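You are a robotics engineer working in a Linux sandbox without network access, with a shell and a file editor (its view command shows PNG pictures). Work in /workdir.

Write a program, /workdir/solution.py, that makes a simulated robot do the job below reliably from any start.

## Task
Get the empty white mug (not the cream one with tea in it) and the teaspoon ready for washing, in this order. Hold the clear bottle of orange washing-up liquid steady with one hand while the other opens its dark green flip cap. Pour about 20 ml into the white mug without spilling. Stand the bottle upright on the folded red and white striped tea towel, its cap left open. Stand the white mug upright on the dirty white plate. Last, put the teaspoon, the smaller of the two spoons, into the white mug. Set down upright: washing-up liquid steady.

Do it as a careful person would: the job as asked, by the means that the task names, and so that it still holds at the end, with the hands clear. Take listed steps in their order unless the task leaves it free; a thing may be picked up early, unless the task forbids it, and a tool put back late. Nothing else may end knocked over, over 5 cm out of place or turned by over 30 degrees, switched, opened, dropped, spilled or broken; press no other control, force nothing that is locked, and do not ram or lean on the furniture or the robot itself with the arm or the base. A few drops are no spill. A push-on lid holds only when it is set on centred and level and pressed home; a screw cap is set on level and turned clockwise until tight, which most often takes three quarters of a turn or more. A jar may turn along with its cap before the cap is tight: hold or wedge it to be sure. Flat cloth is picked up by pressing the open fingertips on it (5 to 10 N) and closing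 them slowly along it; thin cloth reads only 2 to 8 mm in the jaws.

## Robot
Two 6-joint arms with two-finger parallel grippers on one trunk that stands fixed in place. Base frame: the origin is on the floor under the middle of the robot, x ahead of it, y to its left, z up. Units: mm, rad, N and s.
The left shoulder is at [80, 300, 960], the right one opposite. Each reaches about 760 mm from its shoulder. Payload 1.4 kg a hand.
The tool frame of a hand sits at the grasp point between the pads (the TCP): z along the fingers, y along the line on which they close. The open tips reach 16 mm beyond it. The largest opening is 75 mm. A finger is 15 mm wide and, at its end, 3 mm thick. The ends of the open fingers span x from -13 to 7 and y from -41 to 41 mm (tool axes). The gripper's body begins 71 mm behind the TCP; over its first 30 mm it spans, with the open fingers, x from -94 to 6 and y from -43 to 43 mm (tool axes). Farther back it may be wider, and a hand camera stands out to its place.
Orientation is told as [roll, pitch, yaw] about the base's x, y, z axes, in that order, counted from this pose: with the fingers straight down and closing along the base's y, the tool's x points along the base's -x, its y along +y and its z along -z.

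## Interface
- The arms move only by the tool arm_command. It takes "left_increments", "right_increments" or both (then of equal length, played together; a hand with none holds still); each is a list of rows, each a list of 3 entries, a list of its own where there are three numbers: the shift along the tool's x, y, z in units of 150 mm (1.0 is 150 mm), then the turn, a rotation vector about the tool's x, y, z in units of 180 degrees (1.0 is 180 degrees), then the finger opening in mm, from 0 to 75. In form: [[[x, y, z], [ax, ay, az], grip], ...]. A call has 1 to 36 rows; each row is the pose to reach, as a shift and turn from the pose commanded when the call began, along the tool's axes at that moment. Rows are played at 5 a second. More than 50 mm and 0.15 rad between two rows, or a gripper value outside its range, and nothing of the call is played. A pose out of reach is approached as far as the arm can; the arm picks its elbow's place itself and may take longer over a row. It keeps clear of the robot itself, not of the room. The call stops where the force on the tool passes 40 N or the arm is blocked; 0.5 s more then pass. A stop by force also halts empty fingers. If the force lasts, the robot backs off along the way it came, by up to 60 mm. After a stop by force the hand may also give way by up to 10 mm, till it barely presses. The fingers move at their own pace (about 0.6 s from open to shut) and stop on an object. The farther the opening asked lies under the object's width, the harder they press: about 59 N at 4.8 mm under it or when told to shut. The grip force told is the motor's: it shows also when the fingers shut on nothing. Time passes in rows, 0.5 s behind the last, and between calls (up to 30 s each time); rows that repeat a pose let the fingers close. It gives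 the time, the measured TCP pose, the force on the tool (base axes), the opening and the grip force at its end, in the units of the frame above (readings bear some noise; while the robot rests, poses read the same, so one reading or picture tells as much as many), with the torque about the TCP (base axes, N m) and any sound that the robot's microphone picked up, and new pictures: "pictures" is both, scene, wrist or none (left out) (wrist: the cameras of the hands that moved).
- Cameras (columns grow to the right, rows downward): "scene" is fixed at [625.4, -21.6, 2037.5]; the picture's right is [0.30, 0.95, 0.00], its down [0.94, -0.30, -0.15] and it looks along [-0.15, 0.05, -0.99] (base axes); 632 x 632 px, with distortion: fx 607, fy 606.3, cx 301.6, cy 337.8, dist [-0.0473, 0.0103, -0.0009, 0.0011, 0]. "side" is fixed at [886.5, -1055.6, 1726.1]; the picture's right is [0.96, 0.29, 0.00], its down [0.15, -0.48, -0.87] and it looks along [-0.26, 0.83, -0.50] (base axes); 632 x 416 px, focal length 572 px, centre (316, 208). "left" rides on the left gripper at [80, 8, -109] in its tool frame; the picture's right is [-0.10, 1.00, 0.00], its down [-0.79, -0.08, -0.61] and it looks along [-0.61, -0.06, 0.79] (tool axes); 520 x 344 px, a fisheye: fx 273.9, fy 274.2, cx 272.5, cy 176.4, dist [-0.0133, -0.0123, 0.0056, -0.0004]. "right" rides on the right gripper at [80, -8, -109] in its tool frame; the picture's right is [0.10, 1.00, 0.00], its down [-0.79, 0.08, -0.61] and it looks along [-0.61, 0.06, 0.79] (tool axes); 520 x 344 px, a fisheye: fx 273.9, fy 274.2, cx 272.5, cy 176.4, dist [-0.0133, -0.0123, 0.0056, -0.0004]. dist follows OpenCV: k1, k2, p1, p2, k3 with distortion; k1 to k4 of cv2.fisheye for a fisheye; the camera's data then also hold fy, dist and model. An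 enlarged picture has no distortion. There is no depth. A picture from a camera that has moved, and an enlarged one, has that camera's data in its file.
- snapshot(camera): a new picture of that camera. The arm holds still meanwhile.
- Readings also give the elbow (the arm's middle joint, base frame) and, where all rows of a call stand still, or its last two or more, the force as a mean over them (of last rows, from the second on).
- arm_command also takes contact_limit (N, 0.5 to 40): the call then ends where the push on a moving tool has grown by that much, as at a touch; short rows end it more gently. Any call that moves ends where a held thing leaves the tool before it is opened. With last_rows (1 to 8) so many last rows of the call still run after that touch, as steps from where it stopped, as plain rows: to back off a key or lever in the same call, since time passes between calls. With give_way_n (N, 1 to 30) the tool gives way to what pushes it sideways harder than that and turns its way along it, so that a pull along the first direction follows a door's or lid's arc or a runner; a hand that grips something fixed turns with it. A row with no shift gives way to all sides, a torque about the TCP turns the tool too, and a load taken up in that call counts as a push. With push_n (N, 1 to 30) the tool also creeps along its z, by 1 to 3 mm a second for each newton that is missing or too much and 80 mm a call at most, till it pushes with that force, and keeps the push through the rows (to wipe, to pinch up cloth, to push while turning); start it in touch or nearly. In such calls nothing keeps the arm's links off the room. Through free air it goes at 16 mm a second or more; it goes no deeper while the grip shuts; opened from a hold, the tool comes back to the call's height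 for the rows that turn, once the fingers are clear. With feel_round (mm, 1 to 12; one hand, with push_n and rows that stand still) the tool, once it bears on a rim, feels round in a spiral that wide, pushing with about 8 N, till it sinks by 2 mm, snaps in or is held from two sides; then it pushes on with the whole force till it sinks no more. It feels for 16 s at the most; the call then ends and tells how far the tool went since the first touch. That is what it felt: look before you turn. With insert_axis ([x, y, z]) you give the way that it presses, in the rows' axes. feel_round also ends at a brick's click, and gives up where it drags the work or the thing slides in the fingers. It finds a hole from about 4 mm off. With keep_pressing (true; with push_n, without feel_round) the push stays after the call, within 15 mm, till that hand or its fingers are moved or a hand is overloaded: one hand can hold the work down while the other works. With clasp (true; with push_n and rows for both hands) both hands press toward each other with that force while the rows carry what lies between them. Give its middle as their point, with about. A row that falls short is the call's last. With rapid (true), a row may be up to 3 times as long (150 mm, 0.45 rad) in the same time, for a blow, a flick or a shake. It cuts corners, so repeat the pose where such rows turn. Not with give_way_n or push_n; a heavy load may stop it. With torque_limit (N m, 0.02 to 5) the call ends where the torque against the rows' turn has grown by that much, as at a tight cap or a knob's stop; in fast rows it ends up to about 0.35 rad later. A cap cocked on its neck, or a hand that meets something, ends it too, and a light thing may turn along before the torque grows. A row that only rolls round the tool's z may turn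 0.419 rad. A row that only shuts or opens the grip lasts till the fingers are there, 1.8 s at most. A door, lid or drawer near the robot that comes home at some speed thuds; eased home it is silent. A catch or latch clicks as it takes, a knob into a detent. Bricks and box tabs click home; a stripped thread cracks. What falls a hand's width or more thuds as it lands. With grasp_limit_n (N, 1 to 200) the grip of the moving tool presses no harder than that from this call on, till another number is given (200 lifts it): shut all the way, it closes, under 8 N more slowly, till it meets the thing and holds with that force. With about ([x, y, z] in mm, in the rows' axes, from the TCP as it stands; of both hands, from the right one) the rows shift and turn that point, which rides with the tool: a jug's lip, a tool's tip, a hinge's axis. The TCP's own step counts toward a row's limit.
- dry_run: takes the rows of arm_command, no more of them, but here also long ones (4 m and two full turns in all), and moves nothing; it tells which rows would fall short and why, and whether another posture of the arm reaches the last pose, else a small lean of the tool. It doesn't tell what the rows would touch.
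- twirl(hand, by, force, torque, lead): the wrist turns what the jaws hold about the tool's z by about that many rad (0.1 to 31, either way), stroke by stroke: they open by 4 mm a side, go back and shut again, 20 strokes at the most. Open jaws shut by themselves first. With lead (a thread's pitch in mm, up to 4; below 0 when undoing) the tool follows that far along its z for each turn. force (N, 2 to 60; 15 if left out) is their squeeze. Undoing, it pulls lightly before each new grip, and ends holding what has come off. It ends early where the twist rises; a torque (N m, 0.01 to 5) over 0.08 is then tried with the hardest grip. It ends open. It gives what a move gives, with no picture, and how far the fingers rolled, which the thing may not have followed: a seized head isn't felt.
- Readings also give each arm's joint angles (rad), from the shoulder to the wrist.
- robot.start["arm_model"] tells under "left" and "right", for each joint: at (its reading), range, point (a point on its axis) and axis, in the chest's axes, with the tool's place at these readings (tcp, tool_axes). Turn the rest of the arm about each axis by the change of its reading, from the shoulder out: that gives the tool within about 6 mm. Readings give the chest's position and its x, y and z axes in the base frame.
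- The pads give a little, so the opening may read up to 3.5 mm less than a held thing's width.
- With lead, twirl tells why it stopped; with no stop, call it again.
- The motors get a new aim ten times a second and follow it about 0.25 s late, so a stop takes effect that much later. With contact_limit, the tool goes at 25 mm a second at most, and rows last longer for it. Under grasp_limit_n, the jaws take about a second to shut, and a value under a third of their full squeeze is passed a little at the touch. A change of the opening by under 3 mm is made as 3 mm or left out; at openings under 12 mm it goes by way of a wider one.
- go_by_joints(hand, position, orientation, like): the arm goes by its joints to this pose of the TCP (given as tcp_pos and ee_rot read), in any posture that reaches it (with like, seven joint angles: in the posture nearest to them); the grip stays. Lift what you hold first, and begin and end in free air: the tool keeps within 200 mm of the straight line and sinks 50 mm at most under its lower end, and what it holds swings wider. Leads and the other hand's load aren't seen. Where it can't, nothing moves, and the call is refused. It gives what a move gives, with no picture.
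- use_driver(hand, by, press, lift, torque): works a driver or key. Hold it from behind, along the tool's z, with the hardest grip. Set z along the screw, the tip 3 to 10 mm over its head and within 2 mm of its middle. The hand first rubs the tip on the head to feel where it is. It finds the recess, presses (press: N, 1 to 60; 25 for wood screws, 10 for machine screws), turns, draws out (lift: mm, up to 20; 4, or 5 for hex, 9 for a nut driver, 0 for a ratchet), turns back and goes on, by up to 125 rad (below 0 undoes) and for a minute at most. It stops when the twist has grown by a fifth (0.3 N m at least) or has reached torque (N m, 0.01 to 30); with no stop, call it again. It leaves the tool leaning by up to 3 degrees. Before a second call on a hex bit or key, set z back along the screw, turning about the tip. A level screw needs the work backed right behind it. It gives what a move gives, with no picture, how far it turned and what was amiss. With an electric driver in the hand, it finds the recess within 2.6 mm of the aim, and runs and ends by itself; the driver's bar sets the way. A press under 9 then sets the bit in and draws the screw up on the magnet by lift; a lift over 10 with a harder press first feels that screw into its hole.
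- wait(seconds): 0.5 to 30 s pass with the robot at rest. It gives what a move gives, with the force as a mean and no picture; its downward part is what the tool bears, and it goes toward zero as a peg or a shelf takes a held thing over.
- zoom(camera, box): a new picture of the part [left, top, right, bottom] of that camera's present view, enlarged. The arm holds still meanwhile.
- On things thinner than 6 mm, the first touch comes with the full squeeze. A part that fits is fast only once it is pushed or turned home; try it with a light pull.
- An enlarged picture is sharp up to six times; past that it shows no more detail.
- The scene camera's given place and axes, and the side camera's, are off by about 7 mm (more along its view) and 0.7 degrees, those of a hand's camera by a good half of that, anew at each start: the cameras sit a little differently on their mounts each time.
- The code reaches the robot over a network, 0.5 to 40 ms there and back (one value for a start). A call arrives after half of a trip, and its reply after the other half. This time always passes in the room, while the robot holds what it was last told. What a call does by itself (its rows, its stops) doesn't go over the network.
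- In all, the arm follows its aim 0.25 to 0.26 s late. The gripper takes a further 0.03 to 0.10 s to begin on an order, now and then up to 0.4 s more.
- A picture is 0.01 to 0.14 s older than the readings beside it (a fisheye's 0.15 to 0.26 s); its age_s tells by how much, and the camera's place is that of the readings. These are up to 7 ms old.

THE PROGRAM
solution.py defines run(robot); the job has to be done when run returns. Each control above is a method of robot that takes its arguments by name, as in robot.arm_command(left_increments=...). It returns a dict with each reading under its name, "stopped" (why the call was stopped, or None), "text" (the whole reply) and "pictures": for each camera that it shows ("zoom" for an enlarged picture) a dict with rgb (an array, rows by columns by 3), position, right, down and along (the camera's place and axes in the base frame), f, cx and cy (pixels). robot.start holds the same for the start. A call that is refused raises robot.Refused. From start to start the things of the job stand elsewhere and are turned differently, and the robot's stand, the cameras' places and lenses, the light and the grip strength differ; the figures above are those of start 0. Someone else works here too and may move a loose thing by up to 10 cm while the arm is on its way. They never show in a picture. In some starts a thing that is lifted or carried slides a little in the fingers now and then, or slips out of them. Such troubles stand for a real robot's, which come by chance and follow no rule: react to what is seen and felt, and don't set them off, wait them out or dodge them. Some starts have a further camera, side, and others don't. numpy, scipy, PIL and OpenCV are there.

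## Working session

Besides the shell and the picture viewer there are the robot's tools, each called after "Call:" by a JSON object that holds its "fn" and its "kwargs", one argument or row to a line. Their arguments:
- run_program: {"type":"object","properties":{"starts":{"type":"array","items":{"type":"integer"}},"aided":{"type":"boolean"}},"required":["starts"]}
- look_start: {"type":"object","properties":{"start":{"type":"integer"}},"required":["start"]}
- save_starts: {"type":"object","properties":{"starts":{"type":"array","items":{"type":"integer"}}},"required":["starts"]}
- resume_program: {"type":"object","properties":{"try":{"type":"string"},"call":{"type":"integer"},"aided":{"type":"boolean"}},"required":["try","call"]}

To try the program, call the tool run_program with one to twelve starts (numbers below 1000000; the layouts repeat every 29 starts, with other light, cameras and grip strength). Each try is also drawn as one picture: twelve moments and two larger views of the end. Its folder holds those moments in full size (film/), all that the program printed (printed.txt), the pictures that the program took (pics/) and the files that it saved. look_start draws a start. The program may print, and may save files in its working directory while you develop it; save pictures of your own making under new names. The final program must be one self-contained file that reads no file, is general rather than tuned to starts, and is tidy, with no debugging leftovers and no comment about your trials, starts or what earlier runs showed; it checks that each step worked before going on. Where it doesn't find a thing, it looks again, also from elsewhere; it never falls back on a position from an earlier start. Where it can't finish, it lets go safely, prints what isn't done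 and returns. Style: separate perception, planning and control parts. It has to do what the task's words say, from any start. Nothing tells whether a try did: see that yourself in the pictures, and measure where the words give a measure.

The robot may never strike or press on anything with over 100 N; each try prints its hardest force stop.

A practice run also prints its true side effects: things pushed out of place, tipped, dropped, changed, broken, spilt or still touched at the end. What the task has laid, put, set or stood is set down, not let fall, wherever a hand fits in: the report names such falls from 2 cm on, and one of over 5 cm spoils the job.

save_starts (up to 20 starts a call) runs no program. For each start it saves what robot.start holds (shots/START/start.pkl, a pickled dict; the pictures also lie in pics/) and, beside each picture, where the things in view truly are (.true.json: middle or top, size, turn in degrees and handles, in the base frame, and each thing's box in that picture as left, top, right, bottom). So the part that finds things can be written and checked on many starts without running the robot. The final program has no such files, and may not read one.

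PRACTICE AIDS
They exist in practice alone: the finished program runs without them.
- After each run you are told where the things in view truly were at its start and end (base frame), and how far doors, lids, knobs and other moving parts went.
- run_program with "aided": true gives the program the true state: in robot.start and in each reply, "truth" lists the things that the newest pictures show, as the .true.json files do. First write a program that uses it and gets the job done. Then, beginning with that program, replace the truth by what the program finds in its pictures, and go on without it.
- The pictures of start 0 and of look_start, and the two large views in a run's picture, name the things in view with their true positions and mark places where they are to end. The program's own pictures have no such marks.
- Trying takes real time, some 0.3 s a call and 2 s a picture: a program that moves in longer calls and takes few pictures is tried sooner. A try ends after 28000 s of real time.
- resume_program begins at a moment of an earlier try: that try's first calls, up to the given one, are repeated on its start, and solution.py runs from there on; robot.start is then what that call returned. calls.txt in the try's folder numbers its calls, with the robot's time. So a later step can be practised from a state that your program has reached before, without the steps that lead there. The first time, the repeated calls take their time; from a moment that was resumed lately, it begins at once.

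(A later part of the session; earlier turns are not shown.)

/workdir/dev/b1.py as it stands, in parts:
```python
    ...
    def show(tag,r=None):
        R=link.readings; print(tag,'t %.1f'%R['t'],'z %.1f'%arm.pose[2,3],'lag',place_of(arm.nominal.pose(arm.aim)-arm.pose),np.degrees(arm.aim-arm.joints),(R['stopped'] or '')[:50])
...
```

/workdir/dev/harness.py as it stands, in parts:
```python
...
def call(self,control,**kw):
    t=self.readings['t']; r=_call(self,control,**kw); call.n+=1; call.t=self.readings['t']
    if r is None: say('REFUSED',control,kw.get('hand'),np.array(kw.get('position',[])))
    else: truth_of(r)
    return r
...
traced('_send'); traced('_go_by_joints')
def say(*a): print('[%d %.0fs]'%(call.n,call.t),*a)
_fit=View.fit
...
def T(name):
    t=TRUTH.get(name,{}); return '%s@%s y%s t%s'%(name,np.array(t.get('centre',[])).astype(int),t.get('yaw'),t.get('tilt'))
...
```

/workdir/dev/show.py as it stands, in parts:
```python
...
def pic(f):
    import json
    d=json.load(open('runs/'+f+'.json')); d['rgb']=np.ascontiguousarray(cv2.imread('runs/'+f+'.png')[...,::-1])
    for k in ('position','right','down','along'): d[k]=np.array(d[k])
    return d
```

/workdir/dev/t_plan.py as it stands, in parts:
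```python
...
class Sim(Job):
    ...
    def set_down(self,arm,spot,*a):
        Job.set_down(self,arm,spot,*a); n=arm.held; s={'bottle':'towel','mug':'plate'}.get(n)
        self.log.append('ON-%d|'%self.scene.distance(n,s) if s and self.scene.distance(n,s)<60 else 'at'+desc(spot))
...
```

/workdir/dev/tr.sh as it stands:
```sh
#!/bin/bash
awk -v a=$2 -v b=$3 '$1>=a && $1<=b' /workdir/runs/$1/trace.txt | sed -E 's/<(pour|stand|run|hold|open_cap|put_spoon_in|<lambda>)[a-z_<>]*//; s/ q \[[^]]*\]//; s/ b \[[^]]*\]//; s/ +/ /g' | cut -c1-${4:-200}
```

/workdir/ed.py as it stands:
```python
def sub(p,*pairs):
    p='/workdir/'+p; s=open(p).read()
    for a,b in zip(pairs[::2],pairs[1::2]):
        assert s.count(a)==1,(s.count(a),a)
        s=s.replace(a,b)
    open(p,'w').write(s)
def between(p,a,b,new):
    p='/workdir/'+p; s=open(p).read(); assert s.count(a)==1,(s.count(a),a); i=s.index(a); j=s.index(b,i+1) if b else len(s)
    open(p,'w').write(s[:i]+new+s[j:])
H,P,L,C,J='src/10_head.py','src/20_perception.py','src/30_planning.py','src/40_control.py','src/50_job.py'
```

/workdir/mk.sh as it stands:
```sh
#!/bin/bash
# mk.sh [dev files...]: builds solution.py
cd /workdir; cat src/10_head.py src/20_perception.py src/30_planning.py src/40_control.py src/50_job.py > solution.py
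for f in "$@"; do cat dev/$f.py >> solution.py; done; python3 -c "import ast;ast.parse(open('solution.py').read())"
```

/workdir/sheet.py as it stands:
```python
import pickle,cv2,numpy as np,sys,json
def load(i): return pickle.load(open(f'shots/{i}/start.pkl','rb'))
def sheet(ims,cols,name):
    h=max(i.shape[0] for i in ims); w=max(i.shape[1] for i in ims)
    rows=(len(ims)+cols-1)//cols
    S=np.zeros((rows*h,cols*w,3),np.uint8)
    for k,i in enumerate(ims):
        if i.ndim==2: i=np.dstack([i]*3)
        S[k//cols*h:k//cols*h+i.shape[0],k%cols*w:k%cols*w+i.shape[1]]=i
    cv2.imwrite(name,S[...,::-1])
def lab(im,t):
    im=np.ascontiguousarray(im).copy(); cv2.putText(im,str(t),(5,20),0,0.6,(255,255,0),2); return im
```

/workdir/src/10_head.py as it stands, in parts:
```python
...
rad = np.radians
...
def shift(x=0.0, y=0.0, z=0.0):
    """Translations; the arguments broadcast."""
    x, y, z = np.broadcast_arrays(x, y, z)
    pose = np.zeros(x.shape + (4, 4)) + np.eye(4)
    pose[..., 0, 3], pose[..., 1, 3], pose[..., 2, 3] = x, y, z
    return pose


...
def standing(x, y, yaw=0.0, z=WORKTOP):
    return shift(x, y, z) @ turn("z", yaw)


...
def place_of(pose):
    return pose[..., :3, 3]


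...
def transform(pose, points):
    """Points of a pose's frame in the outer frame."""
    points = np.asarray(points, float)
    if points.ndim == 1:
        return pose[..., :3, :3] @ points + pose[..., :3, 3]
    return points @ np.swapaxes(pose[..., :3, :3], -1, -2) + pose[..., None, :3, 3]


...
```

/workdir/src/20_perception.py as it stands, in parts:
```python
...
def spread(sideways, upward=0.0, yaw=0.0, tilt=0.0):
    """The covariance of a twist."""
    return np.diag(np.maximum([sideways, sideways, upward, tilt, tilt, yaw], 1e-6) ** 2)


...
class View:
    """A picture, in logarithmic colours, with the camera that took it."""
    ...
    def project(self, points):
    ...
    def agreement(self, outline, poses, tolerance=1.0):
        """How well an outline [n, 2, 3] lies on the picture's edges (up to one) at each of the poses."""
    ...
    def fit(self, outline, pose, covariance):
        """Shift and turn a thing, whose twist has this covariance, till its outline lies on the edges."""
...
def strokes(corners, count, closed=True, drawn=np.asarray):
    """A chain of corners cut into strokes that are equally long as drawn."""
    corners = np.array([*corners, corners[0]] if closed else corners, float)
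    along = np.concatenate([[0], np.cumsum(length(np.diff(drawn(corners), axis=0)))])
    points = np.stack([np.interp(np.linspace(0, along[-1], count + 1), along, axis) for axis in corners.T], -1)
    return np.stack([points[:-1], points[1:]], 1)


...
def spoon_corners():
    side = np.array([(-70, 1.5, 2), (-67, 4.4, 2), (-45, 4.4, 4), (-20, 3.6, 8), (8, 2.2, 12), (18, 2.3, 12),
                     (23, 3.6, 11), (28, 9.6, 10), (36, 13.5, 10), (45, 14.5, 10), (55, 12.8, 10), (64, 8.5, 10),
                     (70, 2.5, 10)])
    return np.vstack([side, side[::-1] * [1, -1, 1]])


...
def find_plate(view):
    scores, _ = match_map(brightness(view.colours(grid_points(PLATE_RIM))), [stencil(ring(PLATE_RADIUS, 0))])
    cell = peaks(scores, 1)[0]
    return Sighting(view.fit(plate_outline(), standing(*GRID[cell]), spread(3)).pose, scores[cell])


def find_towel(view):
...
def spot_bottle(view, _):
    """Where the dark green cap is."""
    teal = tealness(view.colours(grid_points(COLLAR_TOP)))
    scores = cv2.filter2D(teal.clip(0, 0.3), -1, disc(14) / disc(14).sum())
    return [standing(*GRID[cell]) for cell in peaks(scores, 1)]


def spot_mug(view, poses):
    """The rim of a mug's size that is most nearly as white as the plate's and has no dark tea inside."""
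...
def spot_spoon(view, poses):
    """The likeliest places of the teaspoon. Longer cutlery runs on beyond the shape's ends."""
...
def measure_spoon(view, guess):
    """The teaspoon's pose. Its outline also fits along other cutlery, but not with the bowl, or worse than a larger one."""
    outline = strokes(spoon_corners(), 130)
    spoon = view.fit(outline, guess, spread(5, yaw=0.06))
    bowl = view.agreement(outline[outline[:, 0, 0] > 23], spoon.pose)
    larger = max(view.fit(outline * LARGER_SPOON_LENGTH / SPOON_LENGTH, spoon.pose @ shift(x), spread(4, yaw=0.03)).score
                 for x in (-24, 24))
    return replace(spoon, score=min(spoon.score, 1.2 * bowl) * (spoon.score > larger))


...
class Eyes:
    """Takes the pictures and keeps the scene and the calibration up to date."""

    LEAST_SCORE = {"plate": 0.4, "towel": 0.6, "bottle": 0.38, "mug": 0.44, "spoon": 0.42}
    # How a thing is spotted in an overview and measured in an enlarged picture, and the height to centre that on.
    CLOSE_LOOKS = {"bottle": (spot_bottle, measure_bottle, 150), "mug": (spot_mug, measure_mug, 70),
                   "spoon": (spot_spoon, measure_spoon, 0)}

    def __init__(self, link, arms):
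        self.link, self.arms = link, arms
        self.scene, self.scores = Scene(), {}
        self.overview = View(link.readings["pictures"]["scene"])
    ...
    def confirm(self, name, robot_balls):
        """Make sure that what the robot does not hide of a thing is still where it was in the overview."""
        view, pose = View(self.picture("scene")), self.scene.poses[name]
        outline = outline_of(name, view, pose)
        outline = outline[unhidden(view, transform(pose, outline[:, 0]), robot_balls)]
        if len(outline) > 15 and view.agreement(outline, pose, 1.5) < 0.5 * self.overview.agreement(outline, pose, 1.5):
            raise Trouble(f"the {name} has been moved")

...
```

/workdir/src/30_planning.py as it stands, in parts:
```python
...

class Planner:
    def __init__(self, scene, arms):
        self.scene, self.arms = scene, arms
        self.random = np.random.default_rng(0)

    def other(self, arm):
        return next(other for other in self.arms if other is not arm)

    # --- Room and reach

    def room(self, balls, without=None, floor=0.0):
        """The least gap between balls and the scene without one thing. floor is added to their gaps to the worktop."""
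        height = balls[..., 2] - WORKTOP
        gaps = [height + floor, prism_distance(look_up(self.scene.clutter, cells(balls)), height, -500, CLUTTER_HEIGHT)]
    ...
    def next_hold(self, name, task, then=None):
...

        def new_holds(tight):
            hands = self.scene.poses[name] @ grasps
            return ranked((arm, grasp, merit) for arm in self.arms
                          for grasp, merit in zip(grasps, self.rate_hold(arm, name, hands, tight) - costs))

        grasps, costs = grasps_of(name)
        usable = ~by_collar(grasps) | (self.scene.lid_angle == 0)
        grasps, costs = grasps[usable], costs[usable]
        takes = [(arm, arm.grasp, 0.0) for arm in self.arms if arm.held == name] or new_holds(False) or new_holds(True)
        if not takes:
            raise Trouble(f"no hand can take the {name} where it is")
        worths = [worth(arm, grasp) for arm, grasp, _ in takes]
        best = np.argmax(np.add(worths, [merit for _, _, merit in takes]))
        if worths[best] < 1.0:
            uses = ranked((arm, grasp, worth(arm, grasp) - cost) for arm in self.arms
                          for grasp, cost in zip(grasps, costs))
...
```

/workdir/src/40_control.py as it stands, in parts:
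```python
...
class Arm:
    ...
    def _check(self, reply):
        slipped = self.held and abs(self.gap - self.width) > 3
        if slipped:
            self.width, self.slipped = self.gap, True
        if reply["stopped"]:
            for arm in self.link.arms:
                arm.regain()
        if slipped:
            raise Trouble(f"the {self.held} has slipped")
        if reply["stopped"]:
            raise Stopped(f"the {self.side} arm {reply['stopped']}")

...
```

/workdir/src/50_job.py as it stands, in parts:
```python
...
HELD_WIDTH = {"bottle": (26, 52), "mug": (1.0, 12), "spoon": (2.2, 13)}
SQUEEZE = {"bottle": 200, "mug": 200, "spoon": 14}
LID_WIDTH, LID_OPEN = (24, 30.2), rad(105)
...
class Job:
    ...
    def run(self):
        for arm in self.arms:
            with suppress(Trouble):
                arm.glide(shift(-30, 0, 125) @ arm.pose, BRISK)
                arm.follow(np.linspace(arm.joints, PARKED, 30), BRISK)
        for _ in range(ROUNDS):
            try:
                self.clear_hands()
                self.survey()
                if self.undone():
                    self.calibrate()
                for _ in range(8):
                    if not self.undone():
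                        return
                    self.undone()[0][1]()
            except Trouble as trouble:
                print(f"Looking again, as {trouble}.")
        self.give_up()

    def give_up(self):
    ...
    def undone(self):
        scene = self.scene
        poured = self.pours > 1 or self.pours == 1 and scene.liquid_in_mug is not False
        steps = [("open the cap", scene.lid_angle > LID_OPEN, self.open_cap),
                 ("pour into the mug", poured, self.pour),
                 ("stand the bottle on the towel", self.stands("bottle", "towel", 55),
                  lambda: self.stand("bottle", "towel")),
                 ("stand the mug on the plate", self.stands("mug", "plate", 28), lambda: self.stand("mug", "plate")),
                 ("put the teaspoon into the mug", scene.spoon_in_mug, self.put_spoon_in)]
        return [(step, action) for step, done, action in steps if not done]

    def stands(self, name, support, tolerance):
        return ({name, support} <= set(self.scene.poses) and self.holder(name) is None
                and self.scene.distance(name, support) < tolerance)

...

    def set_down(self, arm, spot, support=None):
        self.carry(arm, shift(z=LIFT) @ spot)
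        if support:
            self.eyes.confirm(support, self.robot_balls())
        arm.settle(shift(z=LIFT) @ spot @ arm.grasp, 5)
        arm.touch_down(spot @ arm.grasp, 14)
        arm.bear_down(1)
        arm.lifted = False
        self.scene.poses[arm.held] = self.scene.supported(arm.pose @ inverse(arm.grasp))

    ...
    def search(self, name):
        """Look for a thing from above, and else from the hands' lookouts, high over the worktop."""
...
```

```bash
cd /workdir; dev/tr.sh 048_start18 158 184 210; echo; dev/tr.sh 048_start11 220 226 230; echo; dev/tr.sh 048_start13 258 266 200; grep -n "" runs/048_start4/calls.txt | sed -n 8,18p | cut -c1-150; ls runs/048_start4/pics | head -30 | grep png | tr '\n' ' '; ls runs/048_start18/pics | grep png | tail -8 | tr '\n' ' '
```

```text
158 185.6 r H glide<settle<grip at [ 688.9 -205.5 1031.4] y-6 p32 lag [-0.6 -2.7 11.1] [-0.2 -1.2 0.4 -0.5 0.1 0. ] w 0.0 F [-2.3 0.3 -2. ] gap 31.9 
159 187.5 r 7 glide<grip at [ 689.9 -205.3 985.3] y-6 p31 lag [-0.1 -2.4 6.5] [-0.2 -0.9 0.7 -0.7 0.1 -0.1] w 0.0 F [8.6 2.2 1.3] gap 31.9 
160 188.8 r 3 fingers<grip at [ 690. -205.5 984.2] y-6 p31 lag [-0.3 -2.3 7.5] [-0.1 -0.7 0.1 -0.1 0.5 -0. ] w 0.0 F [3.3 2. 1.2] gap 10.1 
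161 189.6 r H glide<lift<lift<carry at [ 684.2 -207.8 989. ] y-7 p33 lag [ 9.5 -2. 19.1] [-0.3 -0.5 -0.7 -2.7 0.4 0.1] w 2.6 F [-10.4 -1.1 -5. ] gap 7.2 mug@[ 693 -152 950] y77.0 t5
162 190.4 r H glide<lift<lift<carry at [ 683.3 -204.8 998.7] y-6 p33 lag [11.4 3.4 36. ] [ 0.2 -1.1 -2. -3.1 0.5 0.3] w 2.6 F [-11. -3.2 -6.9] gap 7.2 mug@[ 693 -152 960] y77.0 t5
163 191.1 r H glide<lift<lift<carry at [ 687.3 -203.8 1027.9] y-6 p30 lag [ 8.6 3. 33.4] [ 0.1 -1.5 -0.7 -3.7 0.3 0.4] w 2.6 F [-7.9 -2.8 -5.7] gap 7.2 mug@[ 699 -152 988] y77.0 t7
164 191.9 r H glide<settle<lift<lift at [ 689.2 -206.1 1022.4] y-6 p30 lag [10.6 0.3 28.1] [-0.3 -1.2 -0.1 -4.4 -0.3 0.4] w 2.6 F [ 2.8 0.5 -0.4] gap 7.2 mug@[ 700 -150 984] y77.0 t8
165 192.6 r H glide<settle<lift<lift at [ 687.1 -204.8 1021.4] y-6 p31 lag [ 9.9 3.9 30.8] [ 0.2 -1.2 -0.7 -4. 0.3 0.3] w 2.5 F [-7. -1.9 -5.3] gap 7.2 mug@[ 698 -152 982] y77.0 t7
166 193.6 r H carry<set_down at [ 651.1 -245.4 1028.9] y-7 p30 lag [ 7.7 1.5 37.6] [-0.1 -2.3 -0. -4.2 -0.4 0.6] w 2.6 F [12.3 2.6 -0.3] gap 7.2 mug@[ 663 -192 990] y76.0 t8
167 194.5 r H carry<set_down at [ 612.6 -283.1 1030.3] y-8 p30 lag [ 9. 1.6 36.3] [-0.1 -2.1 -0.2 -4.4 -0.4 0.4] w 2.6 F [ 7.6 1.4 -0.8] gap 7.2 mug@[ 625 -231 992] y75.0 t7
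168 195.3 r H carry<set_down at [ 575.4 -320.9 1033.4] y-9 p30 lag [ 9. 1.7 33.6] [-0. -2. -0.3 -4.2 -0.6 0.3] w 2.6 F [ 8.6 1.5 -0.9] gap 7.2 mug@[ 589 -269 995] y74.0 t8
169 196.2 r H carry<set_down at [ 538.6 -357.7 1037.7] y-10 p30 lag [ 8.5 0.7 30.1] [-0. -1.9 -0. -4.3 -0.5 0.5] w 2.6 F [ 5.9 -0.2 -0.7] gap 7.2 mug@[ 553 -308 1000] y73.0 t8
170 196.9 r H carry<set_down at [ 498.4 -395.2 1036.7] y-11 p31 lag [ 7.4 1.1 26.6] [-0.1 -1.7 -0.5 -3. -1.1 0.4] w 2.6 F [ 7.6 -0.6 -0.3] gap 7.2 mug@[ 514 -346 999] y71.0 t7
171 197.8 r H carry<set_down at [ 461.1 -432.1 1041.5] y-12 p31 lag [ 7.1 0.6 22.8] [ 0.1 -1.3 -0.6 -2.6 -0.7 0.5] w 2.6 F [ 4.7 -2.1 -1.4] gap 7.2 mug@[ 477 -384 1004] y71.0 t7
172 198.6 r H carry<set_down at [ 424. -468.6 1043.7] y-13 p31 lag [ 6.6 -0.3 21.8] [-0.2 -1.4 -0.5 -2.8 -1.4 0.6] w 2.6 F [ 3.8 -1.6 0.2] gap 7.2 mug@[ 441 -423 1005] y69.0 t7
173 199.4 r H carry<set_down at [ 387.1 -506.5 1046.8] y-14 p31 lag [ 5.7 0.5 19.8] [-0. -1.4 -0.4 -2.4 -1.5 0.4] w 2.6 F [ 5.7 -3.4 -1. ] gap 7.2 mug@[ 405 -459 1008] y69.0 t7
174 200.2 r H carry<set_down at [ 347.4 -540.3 1035. ] y-11 p31 lag [ 6. -0.3 11.1] [-0.1 -0.5 -0. -2.3 -1.9 0.5] w 2.6 F [ 2.1 -1.4 -1.1] gap 7.2 mug@[ 362 -492 995] y71.0 t6
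175 201.1 r H carry<set_down at [ 307. -574. 1028.8] y-8 p31 lag [ 7. -2.5 16.4] [-0.2 -0.2 -1.3 -1.5 -2.6 0.4] w 2.6 F [-0.6 4.3 -6.5] gap 7.2 mug@[ 318 -527 988] y74.0 t6
176 201.9 r H carry<set_down at [ 266.7 -608.1 1021.5] y-5 p30 lag [ 6. -0.9 14. ] [-0. -0.4 -1. -0.8 -2.5 0.6] w 2.6 F [ 0.6 5. -5.6] gap 7.2 mug@[ 274 -560 978] y77.0 t6
178 202.7 r H glide<settle<set_down at [ 270. -604.4 1027.2] y-5 p30 lag [ 7.4 2.9 20.8] [ 0.3 -1.6 -1. -0.9 -2.6 1.1] w 2.9 F [ 0.4 -1.6 -5.7] gap 7.2 mug@[ 277 -557 984] y77.0 t7
179 203.5 r H glide<touch_down<set_down at [ 269.4 -607.1 1015.3] y-6 p30 lag [4.8 0.3 7.8] [-0.1 0.1 -0.5 -0.7 -2.4 0.6] w 2.8 F [-1.2 -1.7 -0.2] gap 7.2 mug@[ 278 -559 973] y76.0 t7
180 204.2 r H glide<touch_down<set_down at [ 268.6 -608. 1004.6] y-5 p30 lag [5.1 0.3 8.6] [-0.1 -0.5 0.2 -1.7 -2.5 0.5] w 2.8 F [-0.2 0.6 -0.6] gap 7.2 mug@[ 277 -559 961] y77.0 t7
181 204.9 r H touch_down<set_down at [ 270.7 -605.5 1003.1] y-5 p30 lag [ 6.5 2.8 14.6] [ 0.2 -1.4 0. -1.4 -2.5 0.8] w 2.8 F [ 0.7 -4.1 -4.1] gap 7.0 mug@[ 278 -558 959] y77.0 t7
182 206.3 r 3 fingers<release<let_go<clear_hands at [ 274.4 -604.6 1012.7] y-5 p28 lag [2.8 1.9 5. ] [ 0.2 -0.4 -0.1 -0.2 -0.9 0.1] w 0.0 F [-0.4 -1.6 -0.3] gap 32.2 
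183 208.4 r 8 glide<withdraw<let_go<clear_hands at [ 275.7 -602.2 1056.8] y-5 p28 lag [1. 0.8 5.4] [ 0. -0.3 -0.6 0.4 -0.5 -0.3] w 0.0 F [ 0.1 1.4 -2.1] gap 32.2 
184 209.1 r H glide<withdraw<let_go<clear_hands at [ 275.7 -602.2 1056.8] y-5 p28 lag [1. 0.8 5.4] [ 0. -0.3 -0.6 0.4 -0.5 -0.3] w 0.0 F [ 1. 2.5 -2.4] gap 32.2 

220 269.8 r H go<grip at [ 686.8 -311.8 945.8] y14 p45 lag [-0.4 -1.5 -7.7] [-0.2 0.4 0.6 -0.4 -0.1 -0.3] w 0.0 F [-0.7 -0.2 1.4] gap 27.6 
223 272.1 r 3 glide<settle<grip at [ 693.1 -311.4 926.8] y13 p47 lag [3.1 2.3 9.7] [ 0.3 -1.5 1.6 -1.7 0.1 -0.2] w 0.0 F [-1.1 0.1 -0.7] gap 27.6 
224 272.9 r H glide<settle<grip at [ 695.9 -311.5 931.5] y13 p46 lag [0.4 2.5 5.1] [ 0.3 -1.5 2.2 -1.3 0.1 -0.2] w 0.0 F [ 6. -0.4 -0.5] gap 27.6 
225 274.0 r 3 fingers<clear_hands at [ 695. -311.5 928.9] y13 p47 lag [1.3 2.4 7.7] [ 0.3 -1.5 1.8 -1.3 0.1 -0.2] w 0.0 F [ 5.8 -1.5 0.9] gap 27.6 
226 274.9 r 1 glide<withdraw<clear_hands at [ 695.7 -310.9 928.2] y13 p47 lag [-0.8 1.7 -0.4] [ 0.2 -0.8 1.6 -0.7 0.1 -0. ] w 0.0 F [-3.1 -0.1 0. ] gap 27.6 

258 327.3 r 3 fingers<grip at [ 412.3 -476.2 912.5] y-158 p87 lag [ 2.5 -2.9 -15.1] [ 0.1 1.3 1.4 -2.7 0.6 -0.1] w 0.0 F [ 1.3 -1.3 7.7] gap 13.7 
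259 328.4 r 3 glide<bear_down<grip at [ 411.9 -476.1 912. ] y-157 p87 lag [ -1.4 -0.8 -15.2] [-0.1 1.2 1.7 -2.1 0.3 -0.2] w 0.0 F [ 3.4 -2.8 8.3] gap 13.7 
260 329.7 r 3 fingers<grip at [ 410.4 -475.7 912.6] y-161 p88 lag [ 0.2 -1.3 -15.8] [ 0.1 1.6 1.2 -1.9 0.6 0.2] w 0.0 F [-2.8 1.7 5.3] gap 8.1 
262 332.5 l H regain<_check<_send at [ 323.5 301.9 1173.3] y0 p22 lag [ 0.7 -0.2 -0.4] [-0.2 0.1 0.1 -0.1 -0.3 0.2] w 0.0 F [0.8 0.4 0.9] gap 32.0 
263 333.2 r H regain<_check<_send at [ 415.2 -477. 941.2] y-148 p87 lag [-0.2 0.1 -0.3] [ 0. 0.1 -0. 0.1 0. 0. ] w 0.0 F [-0.8 -0.6 -0.9] gap 0.0 spoon@[ 427 -446 907] y77.0 t18
263 333.2 r 6 glide<lift<lift<carry at [ 415.2 -477. 941.2] y-148 p87 lag [ 1.4 -0.6 1. ] [ 0.3 0.7 -1.4 1. 0.5 0.3] w 0.0 F [-0.8 -0.6 -0.9] gap 0.0 spoon@[ 427 -446 907] y77.0 t18
264 334.6 r 3 fingers<release<let_go<clear_hands at [ 415.4 -477.6 941.2] y-146 p87 lag [-0.4 0.8 -0.3] [ 0.1 0.1 -0. 0.2 0. 0. ] w 0.0 F [ 0.4 0. -0.9] gap 27.0 
265 336.7 r 8 glide<withdraw<let_go<clear_hands at [ 414.3 -476.1 986.6] y-144 p87 lag [ 1.5 -0.9 2.6] [ 0.1 1.5 -2.9 2.1 0.2 0.2] w 0.0 F [-4.5 2.1 -2. ] gap 27.0 
266 336.7 r H glide<withdraw<let_go<clear_hands at [ 414.3 -476.1 986.6] y-144 p87 lag [ 1.5 -0.9 2.6] [ 0.1 1.5 -2.9 2.1 0.2 0.2] w 0.0 F [-4.5 2.1 -2. ] gap 27.0 
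8:8 13.5 s zoom
9:9 16.8 s zoom
10:10 17.2 s zoom
11:11 17.6 s zoom
12:12 18.1 s zoom
13:13 18.6 s zoom
14:14 18.9 s zoom
15:15 22.3 s arm_command
16:16 23.3 s wait
17:17 23.4 s snapshot
18:18 25.6 s arm_command
000_left.png 000_right.png 000_scene.png 000_side.png 006_scene.png 007_zoom.png 008_zoom.png 009_zoom.png 010_zoom.png 012_zoom.png 013_zoom.png 014_zoom.png 015_zoom.png 016_zoom.png 020_left.png 223_zoom.png 227_right.png 230_right.png 243_scene.png 248_scene.png 249_zoom.png 250_zoom.png 251_zoom.png 
```

View /workdir/runs/048_start4/film.png

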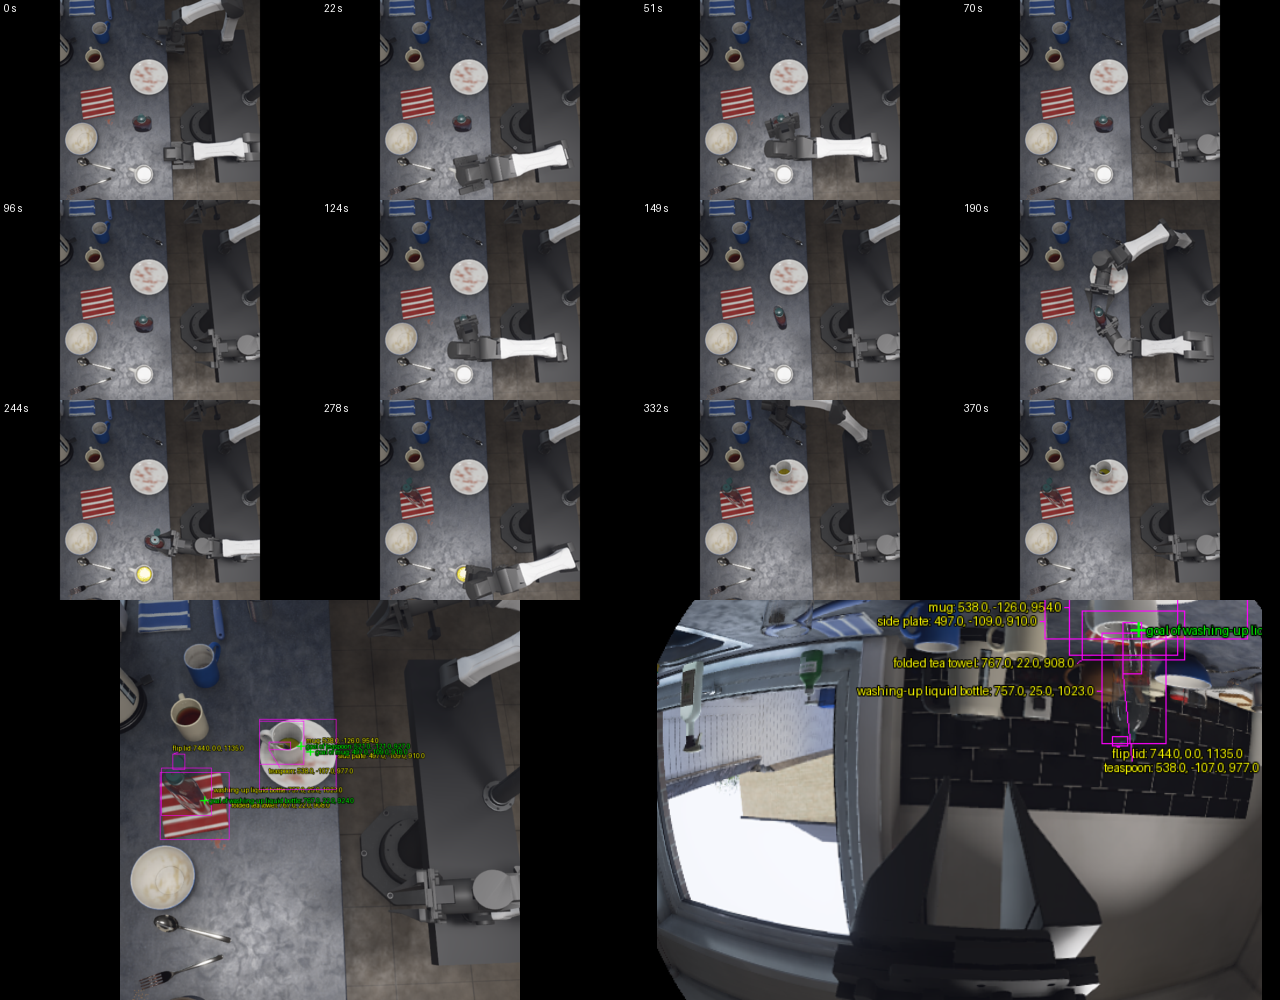

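```bash
cd /workdir; export PYTHONPATH=$PYTHONPATH:.; cat > /tmp/v.py <<'EOF'
exec(open('dev/show.py').read().split("if __name__")[0]); exec(open('dev/show.py').read().split("'view/a.png')")[1])
p=pic('048_start4/pics/010_zoom'); v=View(p); g=standing(511,-335,rad(144)); o=strokes(spoon_corners(),130); s=v.fit(o,g,spread(5,yaw=.06))
print(s.score,v.agreement(o[o[:,0,0]>23],s.pose),measure_spoon(v,g).score)
im=np.uint8(255*(p['rgb']/255.)**.6)
for q in v.project(transform(s.pose,o[::2,0])): cv2.circle(im,tuple(np.int32(q+.5)),1,(0,255,0),-1)
sheet([im,pic('048_start18/pics/243_scene')['rgb']],2,'view/a.png')
EOF
python3 /tmp/v.py
```

```text
0.5464043560666835 0.37109471194167476 0.4453136543300097
```

View /workdir/view/a.png

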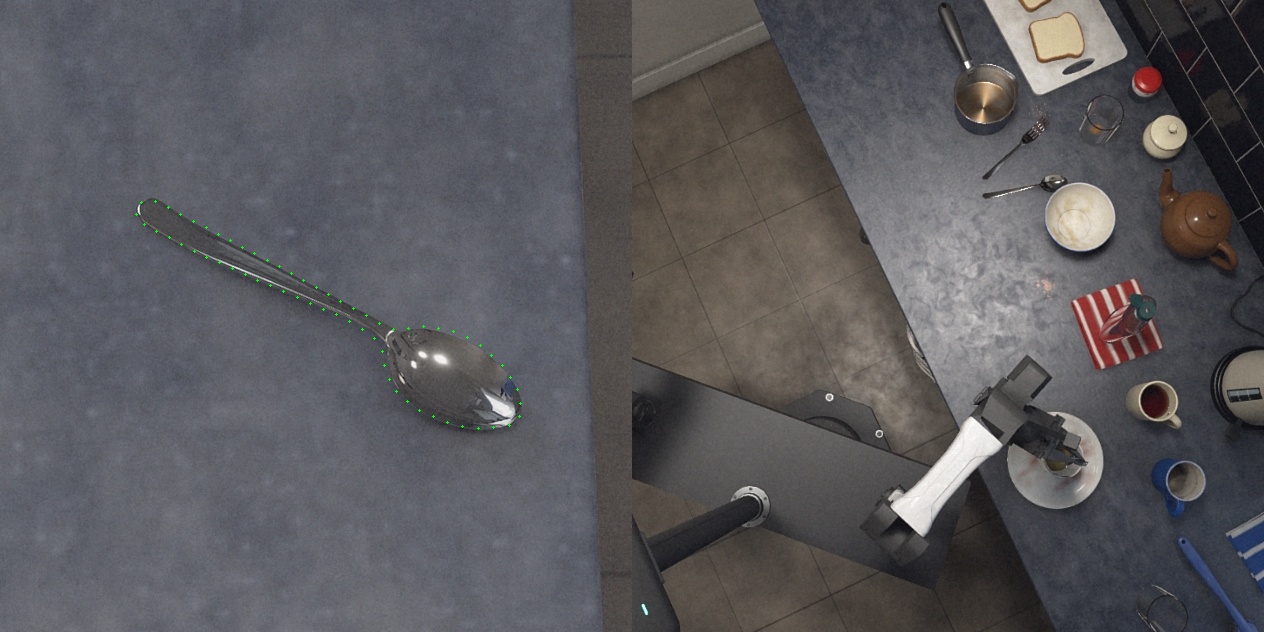

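```bash
cd /workdir; export PYTHONPATH=$PYTHONPATH:.; cat > dev/t_sp5.py <<'EOF'
exec(open('dev/show.py').read().split("if __name__")[0]); exec(open('dev/show.py').read().split("'view/a.png')")[1])
import re
S=[]
for f in sorted(glob.glob('runs/048*/printed.txt')):
    m=re.search(r'note spoon \((-?\d+),(-?\d+),\d+,(-?\d+)\)',open(f).read()); x,y,a=map(int,m.groups())
    S.append((f.split('/')[1],View(pic(f.split('/')[1]+'/pics/010_zoom')),standing(x,y,rad(a))))
base=spoon_corners()
F=[v.fit(strokes(base,130),g,spread(2,yaw=.02)).pose for _,v,g in S]
side=base[:13].copy()
def mk(s): return strokes(np.vstack([s,s[::-1]*[1,-1,1]]),130)
def sc(s): return np.mean([v.agreement(mk(s),p) for (_,v,_),p in zip(S,F)])
print(sc(side))
for it in range(3):
    for i in range(13):
        for ax in ((1,) if 1<i<11 else (0,1)):
            c=[]
            for d in (-.6,-.3,0,.3,.6): s=side.copy(); s[i,ax]+=d; c.append((sc(s)-.002*abs(d),d))
            side[i,ax]+=max(c)[1]
    F=[v.fit(mk(side),p,spread(.5,yaw=.005)).pose for (_,v,_),p in zip(S,F)]
    print(sc(side))
print(np.round(side,1).tolist())
o=mk(side)
for (n,v,g),p in zip(S,F): print(n,'%.2f -> %.2f bowl %.2f'%(measure_spoon(v,g).score,v.agreement(o,p),v.agreement(o[o[:,0,0]>23],p)))
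v=View(pic('048_start4/pics/006_scene')); P={'plate':find_plate(v).pose,'towel':find_towel(v).pose}; P['bottle']=spot_bottle(v,P)[0]; P['mug']=spot_mug(v,P)[0]
for g,k in zip(spot_spoon(v,P),(10,12,13,14,15,16)):
    z=View(pic('048_start4/pics/%03d_zoom'%k)); print(place_of(g),'%.2f'%measure_spoon(z,g).score,'%.2f'%z.fit(strokes(base,130),g,spread(5,yaw=.06)).score)
EOF
python3 dev/t_sp5.py
```

```text
0.6537254965239495
0.6780890943541724
0.6783390099717753
0.6814638787399118
[[-70.0, 1.5, 2.0], [-67.0, 4.1, 2.0], [-45.0, 3.8, 4.0], [-20.0, 3.3, 8.0], [8.0, 1.9, 12.0], [18.0, 2.3, 12.0], [23.0, 3.6, 11.0], [28.0, 9.0, 10.0], [36.0, 13.5, 10.0], [45.0, 14.5, 10.0], [55.0, 12.8, 10.0], [64.0, 8.5, 10.0], [69.7, 2.5, 10.0]]
048_start0 0.64 -> 0.69 bowl 0.59
048_start1 0.68 -> 0.69 bowl 0.64
048_start10 0.58 -> 0.63 bowl 0.59
048_start11 0.63 -> 0.66 bowl 0.55
048_start12 0.65 -> 0.67 bowl 0.57
048_start13 0.74 -> 0.77 bowl 0.67
048_start16 0.78 -> 0.79 bowl 0.78
048_start18 0.63 -> 0.64 bowl 0.63
048_start3 0.62 -> 0.70 bowl 0.53
048_start4 0.45 -> 0.59 bowl 0.39
048_start5 0.61 -> 0.64 bowl 0.61
048_start6 0.67 -> 0.71 bowl 0.67
[ 514. -336.  900.] 0.45 0.55
[ 664. -594.  900.] 0.00 0.29
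[572. 492. 900.] 0.00 0.03
[764. 346. 900.] 0.09 0.40
[894. 292. 900.] 0.00 0.27
[818. 154. 900.] 0.27 0.28
```

```bash
cd /workdir; export PYTHONPATH=$PYTHONPATH:.; python3 - <<'EOF'
from ed import *
between(P,'    side = np.array([(-70, 1.5, 2)','    return np.vstack([side, side[::-1]','''    side = np.array([(-70, 1.5, 2), (-67, 4.1, 2), (-45, 3.9, 4), (-20, 3.3, 8), (8, 1.9, 12), (18, 2.3, 12),
                     (23, 3.6, 11), (28, 9.0, 10), (36, 13.5, 10), (45, 14.5, 10), (55, 12.8, 10), (64, 8.5, 10),
                     (70, 2.5, 10)])
''')
sub(P,'1.2 * bowl','1.3 * bowl','"spoon": 0.42','"spoon": 0.37','if len(outline) > 15 and view','if len(outline) > 24 and view')
sub(C,'''        slipped = self.held and abs(self.gap - self.width) > 3
''','''        slipped = self.held and not self.slipped and self.gap < max(self.width - 6, 1.5)
''','''            self.width, self.slipped = self.gap, True
''','''            self.slipped = True
''')
EOF
for r in 4 1 10; do grep -E "mug@" runs/048_start$r/trace.txt | tail -9 | sed -E 's/<(pour|stand|run|hold|open_cap|put_spoon_in|<lambda>)[a-z_<>]*//; s/ q \[[^]]*\]//; s/ b \[[^]]*\]//; s/ +/ /g' | cut -c1-200; echo; done
```

```text
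234 298.6 l H carry<set_down at [ 520.5 16.3 1047.9] y-34 p38 lag [ 8. -6.4 22.4] [-0. -0.4 -1.8 -2.1 -0.4 0.6] w 2.8 F [-7.2 5.2 -7.4] gap 6.4 mug@[ 521 -24 1004] y-23.0 t9
235 299.5 l H carry<set_down at [ 516.3 -32.2 1050.2] y-35 p38 lag [ 7.7 -7.4 23.8] [ 0.1 -0.5 -1.7 -2.5 0. 0.6] w 2.8 F [-11. 8.6 -9.2] gap 6.4 mug@[ 516 -73 1006] y-23.0 t9
236 300.3 l H carry<set_down at [ 515.7 -79.8 1038.9] y-29 p38 lag [ 6.5 -7.2 25. ] [ 0.1 -1.2 -0.5 -3.3 0.2 0.6] w 2.8 F [-9.1 8.6 -8.8] gap 6.4 mug@[ 520 -120 994] y-18.0 t9
238 301.2 l H glide<settle<set_down at [ 520.1 -77.4 1031.4] y-28 p38 lag [ 9.7 -4.7 21.4] [-0.3 -1. -0.1 -3.8 0.2 0.5] w 2.8 F [ 2.3 -2.4 0.3] gap 6.4 mug@[ 524 -117 985] y-17.0 t9
239 301.9 l H glide<touch_down<set_down at [ 518. -78.1 1016.5] y-28 p39 lag [ 5.6 -7.4 42.1] [ 0.2 -2.7 -0.6 -3.7 0.1 0.3] w 2.6 F [-1.3 1.2 -5.1] gap 6.4 mug@[ 524 -115 969] y-18.0 t9
240 302.7 l H glide<touch_down<set_down at [ 517.2 -79. 1012.2] y-29 p39 lag [ 5.6 -7.5 35.8] [ 0.2 -2.2 -0.4 -3.5 0.1 0.2] w 2.6 F [ 9.8 -7.3 0.5] gap 6.4 mug@[ 523 -116 964] y-18.0 t9
241 303.4 l H touch_down<set_down at [ 519.5 -77.7 1007.8] y-28 p39 lag [ 9.2 -5.4 19.2] [-0.2 -1. 0.2 -3.8 0.1 0.7] w 2.6 F [ 3.4 -3.5 0.1] gap 6.4 mug@[ 524 -116 961] y-17.0 t9
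242 304.2 l H touch_down<set_down at [ 520.9 -83.1 1007.8] y-29 p37 lag [ 3.2 -5.7 14.3] [ 0.2 -1.1 0.8 -3. 0.1 0.6] w 2.6 F [ 4.6 -3.6 2.5] gap 6.4 mug@[ 528 -120 962] y-17.0 t10
243 304.9 l 1 glide<bear_down<set_down at [ 523.4 -85.2 1006.1] y-29 p37 lag [ -3. 0.5 -13.7] [0.2 0.8 0.7 0.4 0.1 0. ] w 0.0 F [ 6.6 -5.8 7.1] gap 6.4 mug@[ 531 -123 962] y-17.0 t11

211 257.3 l H carry<set_down at [ 467.3 -130.7 1032.7] y-57 p39 lag [ 8.7 -5.2 22.9] [-0. -0.5 -1.6 -2.2 0.6 -0.4] w 2.7 F [ 0.4 -0.1 -1.6] gap 8.0 mug@[497 -99 991] y67.0 t2
213 258.1 l H glide<settle<set_down at [ 473.9 -124.7 1028.8] y-56 p40 lag [10.4 -3.8 19.4] [-0.2 -0.6 -0.9 -2.7 0.7 -0.9] w 2.5 F [-6.9 5.5 -6.1] gap 8.0 mug@[503 -93 988] y67.0 t1
214 258.8 l H glide<settle<set_down at [ 472.4 -128.8 1023.3] y-57 p40 lag [ 6.7 -7.9 15.6] [ 0.3 -0.7 0.2 -3.6 0.6 -0.2] w 2.4 F [ 0. 1.9 -1. ] gap 8.0 mug@[504 -94 982] y67.0 t1
215 259.5 l H glide<touch_down<set_down at [ 472.3 -127.9 1009.5] y-57 p41 lag [ 6. -7. 35.1] [ 0.3 -2.7 0.4 -4.1 0.5 -0.9] w 2.3 F [10.1 -9. 1.9] gap 8.0 mug@[503 -93 968] y67.0 t1
216 260.3 l H glide<touch_down<set_down at [ 470.8 -128.1 998.8] y-57 p41 lag [ 7.7 -6.2 36.2] [ 0.1 -2.5 -0.2 -3.6 0.5 -1. ] w 2.3 F [ 7.4 -7.6 0.6] gap 8.0 mug@[502 -93 957] y67.0 t1
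217 261.0 l H touch_down<set_down at [ 473.5 -125.7 995.7] y-56 p41 lag [ 9.5 -4.2 34.2] [-0.2 -2.3 -0.2 -3.5 0.5 -0.3] w 2.3 F [ 9.6 -9.1 0.9] gap 8.0 mug@[502 -93 954] y67.0 t1
218 261.7 l H touch_down<set_down at [ 471.2 -129.2 995.7] y-57 p40 lag [ 5.3 -7.2 29.5] [ 0.1 -1.6 -0.9 -2.5 -0.2 -0.6] w 2.3 F [ 8.8 -8.2 1.3] gap 8.0 mug@[504 -94 954] y67.0 t1
219 262.5 l H touch_down<set_down at [ 478.2 -128.7 993.9] y-55 p39 lag [ 6. -2.4 10.8] [-0.2 -0.5 -0.2 -1.8 0.1 -0. ] w 2.3 F [ 3.6 -3.9 2.3] gap 8.0 mug@[508 -97 954] y67.0 t2
220 263.2 l 1 glide<bear_down<set_down at [ 480.9 -130.5 993.9] y-55 p38 lag [ 0.3 3.5 -16.6] [-0.2 0.9 1. -0.1 0.3 0.1] w 0.0 F [ 3.3 -3.9 6.7] gap 8.0 mug@[511 -99 955] y67.0 t3

190 232.8 l H carry<set_down at [ 505.2 54.6 1057.5] y-45 p38 lag [ 5.4 -6.9 19.1] [ 0.2 -0.4 -1.5 -1.7 -0.6 0.7] w 2.2 F [-11.2 3.3 -7.8] gap 7.4 mug@[ 460 35 1000] y-174.0 t2
191 233.6 l H carry<set_down at [ 506.4 2.7 1059.6] y-45 p37 lag [ 5.3 -5.2 18.9] [-0. -0.6 -1.1 -1.9 -0.5 0.8] w 2.2 F [-9.1 5.8 -8. ] gap 7.4 mug@[ 463 -14 1000] y-174.0 t2
192 234.4 l H carry<set_down at [ 507.8 -47. 1052.7] y-43 p36 lag [ 6.7 -8. 23.2] [ 0.1 -0.5 -1.4 -2.7 -0.4 0.6] w 2.2 F [-9.8 7.1 -7.8] gap 7.2 mug@[469 -70 990] y-170.0 t4
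193 235.3 l H carry<set_down at [ 504.7 -95. 1043. ] y-41 p37 lag [ 5.4 -7. 20.9] [ 0. -0.8 -0.5 -2.9 -0.3 0.6] w 2.2 F [-10.3 8.8 -8.3] gap 6.9 mug@[ 468 -117 978] y-167.0 t3
195 236.1 l H glide<touch_down<set_down at [ 509.7 -91.9 1029.2] y-41 p37 lag [ 5.5 -4.1 38.4] [-0.1 -2.9 0.4 -4. -0.2 0.3] w 2.5 F [ 4.6 -4.7 -1.2] gap 6.9 mug@[ 472 -115 963] y-167.0 t3
196 236.8 l H glide<touch_down<set_down at [ 510.7 -93.6 1023.7] y-41 p36 lag [ 4.9 -5. 33.8] [-0.3 -2.4 0.2 -3.6 -1. 0.3] w 2.5 F [ 10.5 -10. 1.5] gap 6.9 mug@[ 474 -116 957] y-168.0 t4
197 237.6 l H touch_down<set_down at [ 509.4 -95.9 1020.8] y-41 p36 lag [ 3. -6.6 31.7] [ 0.1 -2. -0.3 -2.9 -0.3 0.6] w 2.5 F [ 9.4 -6.4 1.2] gap 6.9 mug@[ 475 -118 955] y-167.0 t4
198 238.3 l H touch_down<set_down at [ 510.9 -101.4 1019.7] y-42 p34 lag [ 1.8 -4.5 12. ] [ 0.1 -0.7 0.1 -1.8 -0.2 -0.1] w 2.5 F [ 5.6 -4.2 2.5] gap 6.9 mug@[ 477 -123 955] y-168.0 t6
199 239.0 l 1 glide<bear_down<set_down at [ 511. -101.9 1019.3] y-43 p34 lag [ -1. -1.8 -16. ] [ 0.1 0.9 1.4 -1.1 -0.3 -0.2] w 0.0 F [ 4. -3.1 5.9] gap 6.9 mug@[ 477 -123 955] y-168.0 t6
```

```bash
cd /workdir; cat > dev/t_set.py <<'EOF'
import re,glob,sys,numpy as np
for name in ('mug','bottle'):
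  out=[]
  for f in sorted(sum([glob.glob(f'runs/{p}*/printed.txt') for p in sys.argv[1:]],[])):
    L=open(f).read().splitlines(); T={int(l.split()[0]):l for l in open(f.replace('printed','trace'))}
    for i,l in enumerate(L):
        m=re.match(r'\[(\d+) \d+s\] set %s \((-?\d+),(-?\d+),(\d+),(-?\d+)\)'%name,l)
        if not m: continue
        nx=[k for k in L[i+1:i+4] if 'note '+name in k]
        if not nx or any('pinch' in k or 'lid 1' in k and 'note' not in k for k in L[i+1:L.index(nx[0])]): continue
        c,x,y,z,a=map(int,m.groups()); X,Y=map(int,re.search(r'\((-?\d+),(-?\d+)',nx[0]).groups()); t=T.get(c)
        if not t: continue
        yaw,p=map(int,re.search(r' y(-?\d+) p(-?\d+)',t).groups()); h=np.radians(yaw); d=np.array([X-x,Y-y]); out.append((round(d@[np.cos(h),np.sin(h)]),round(d@[-np.sin(h),np.cos(h)]),p,z))
  print(name,out); print(np.mean(out,0).round(1),np.std(out,0).round(1))
EOF
python3 dev/t_set.py 048 046
```

```text
mug [(19, -5, 46, 906), (4, -8, 56, 900), (-12, 31, 43, 906), (6, 2, 37, 906), (11, -2, 38, 906), (11, 0, 34, 906), (2, -6, 50, 900), (2, -1, 50, 906), (5, 3, 27, 900), (6, 0, 47, 906), (-2, 9, 28, 906), (9, 2, 26, 906), (16, 3, 29, 906), (25, 1, 37, 906), (1, 4, 28, 906), (7, 3, 31, 906)]
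[  6.9   2.2  37.9 904.9] [8.4 8.5 9.3 2.3]
bottle [(-10, 2, -3, 916), (-1, -9, 17, 900), (12, -2, -5, 916), (1, -3, -3, 900), (1, -2, -3, 916), (5, 3, 17, 900), (4, 0, -1, 916), (0, 0, 1, 900), (-4, 2, 0, 916), (4, 0, -4, 900), (3, -13, -3, 916), (-1, 0, -1, 916), (3, -8, -3, 900), (10, -9, -3, 916), (2, -1, 0, 900), (-11, 7, -1, 916), (5, 2, 0, 916), (2, -2, 0, 900), (-9, 0, 0, 916), (7, 2, 0, 916), (0, -2, 17, 900), (5, -4, -1, 916), (5, 2, 18, 900), (-1, 1, -1, 916), (1, -3, 0, 900), (-1, 0, 2, 916)]
[  1.2  -1.4   1.5 909.2] [5.3 4.3 6.9 7.9]
```

```bash
cd /workdir; export PYTHONPATH=$PYTHONPATH:.; python3 - <<'EOF'
from ed import *
sub(J,'''                print(f"Looking again, as {trouble}.")
''','''                print(f"Looking again, as {trouble}.")
                self.planner.unrest += 0.15
''','self.stands("mug", "plate", 28)','self.stands("mug", "plate", 22)',
'''    def set_down(self, arm, spot, support=None):
''','''    def set_down(self, arm, spot, support=None):
        ahead = (spot @ arm.grasp)[:2, 2]
        spot = shift(*-CREEP[arm.held] * ahead) @ spot
''',
'''SQUEEZE = {''','''# How far a thing creeps on ahead of the hand as the soft wrist gives way over it.
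CREEP = {"bottle": 1.0, "mug": 10.0, "spoon": 0.0}
SQUEEZE = {''')
sub(L,'''class Planner:
    def __init__(self, scene, arms):
        self.scene, self.arms = scene, arms
''','''class Planner:
    """unrest shakes up the choice of grasps, so that one that has failed is not tried over and over."""

    def __init__(self, scene, arms):
        self.scene, self.arms, self.unrest = scene, arms, 0.0
''','grasps, costs = grasps[usable], costs[usable]','grasps, costs = grasps[usable], costs[usable] + self.random.uniform(0, self.unrest, usable.sum())')
sub('dev/harness.py',"def say(*a): print('[%d %.0fs]'%(call.n,call.t),*a)","""SAID=open('said.txt','w')
def say(*a):
    print('[%d %.0fs]'%(call.n,call.t),*a,file=SAID,flush=True)
    if a[0] in ('TROUBLE','NOTSEEN','BEAT rows'): print('[%d]'%call.n,*a)""")
sub('dev/t_set.py',"runs/{p}*/printed.txt","runs/{p}*/said.txt","f.replace('printed','trace')","f.replace('said','trace')")
EOF
./mk.sh harness p1; timeout 100 python3 dev/t_plan.py 3
```

```text
3  L:b y-31 p0 r0 [2.1] at(478,100,120) [1.6] [2.1] ON-12| L:m y-24 p40 r0 [2.5] ON-7| R:s y-12 p63 r0 x4 s0 at(460,-290,-64) R:s y115 p88 r0 x-36 s0 IN lean0 h1 y15 p-2 r0 [2.4] 4s
```

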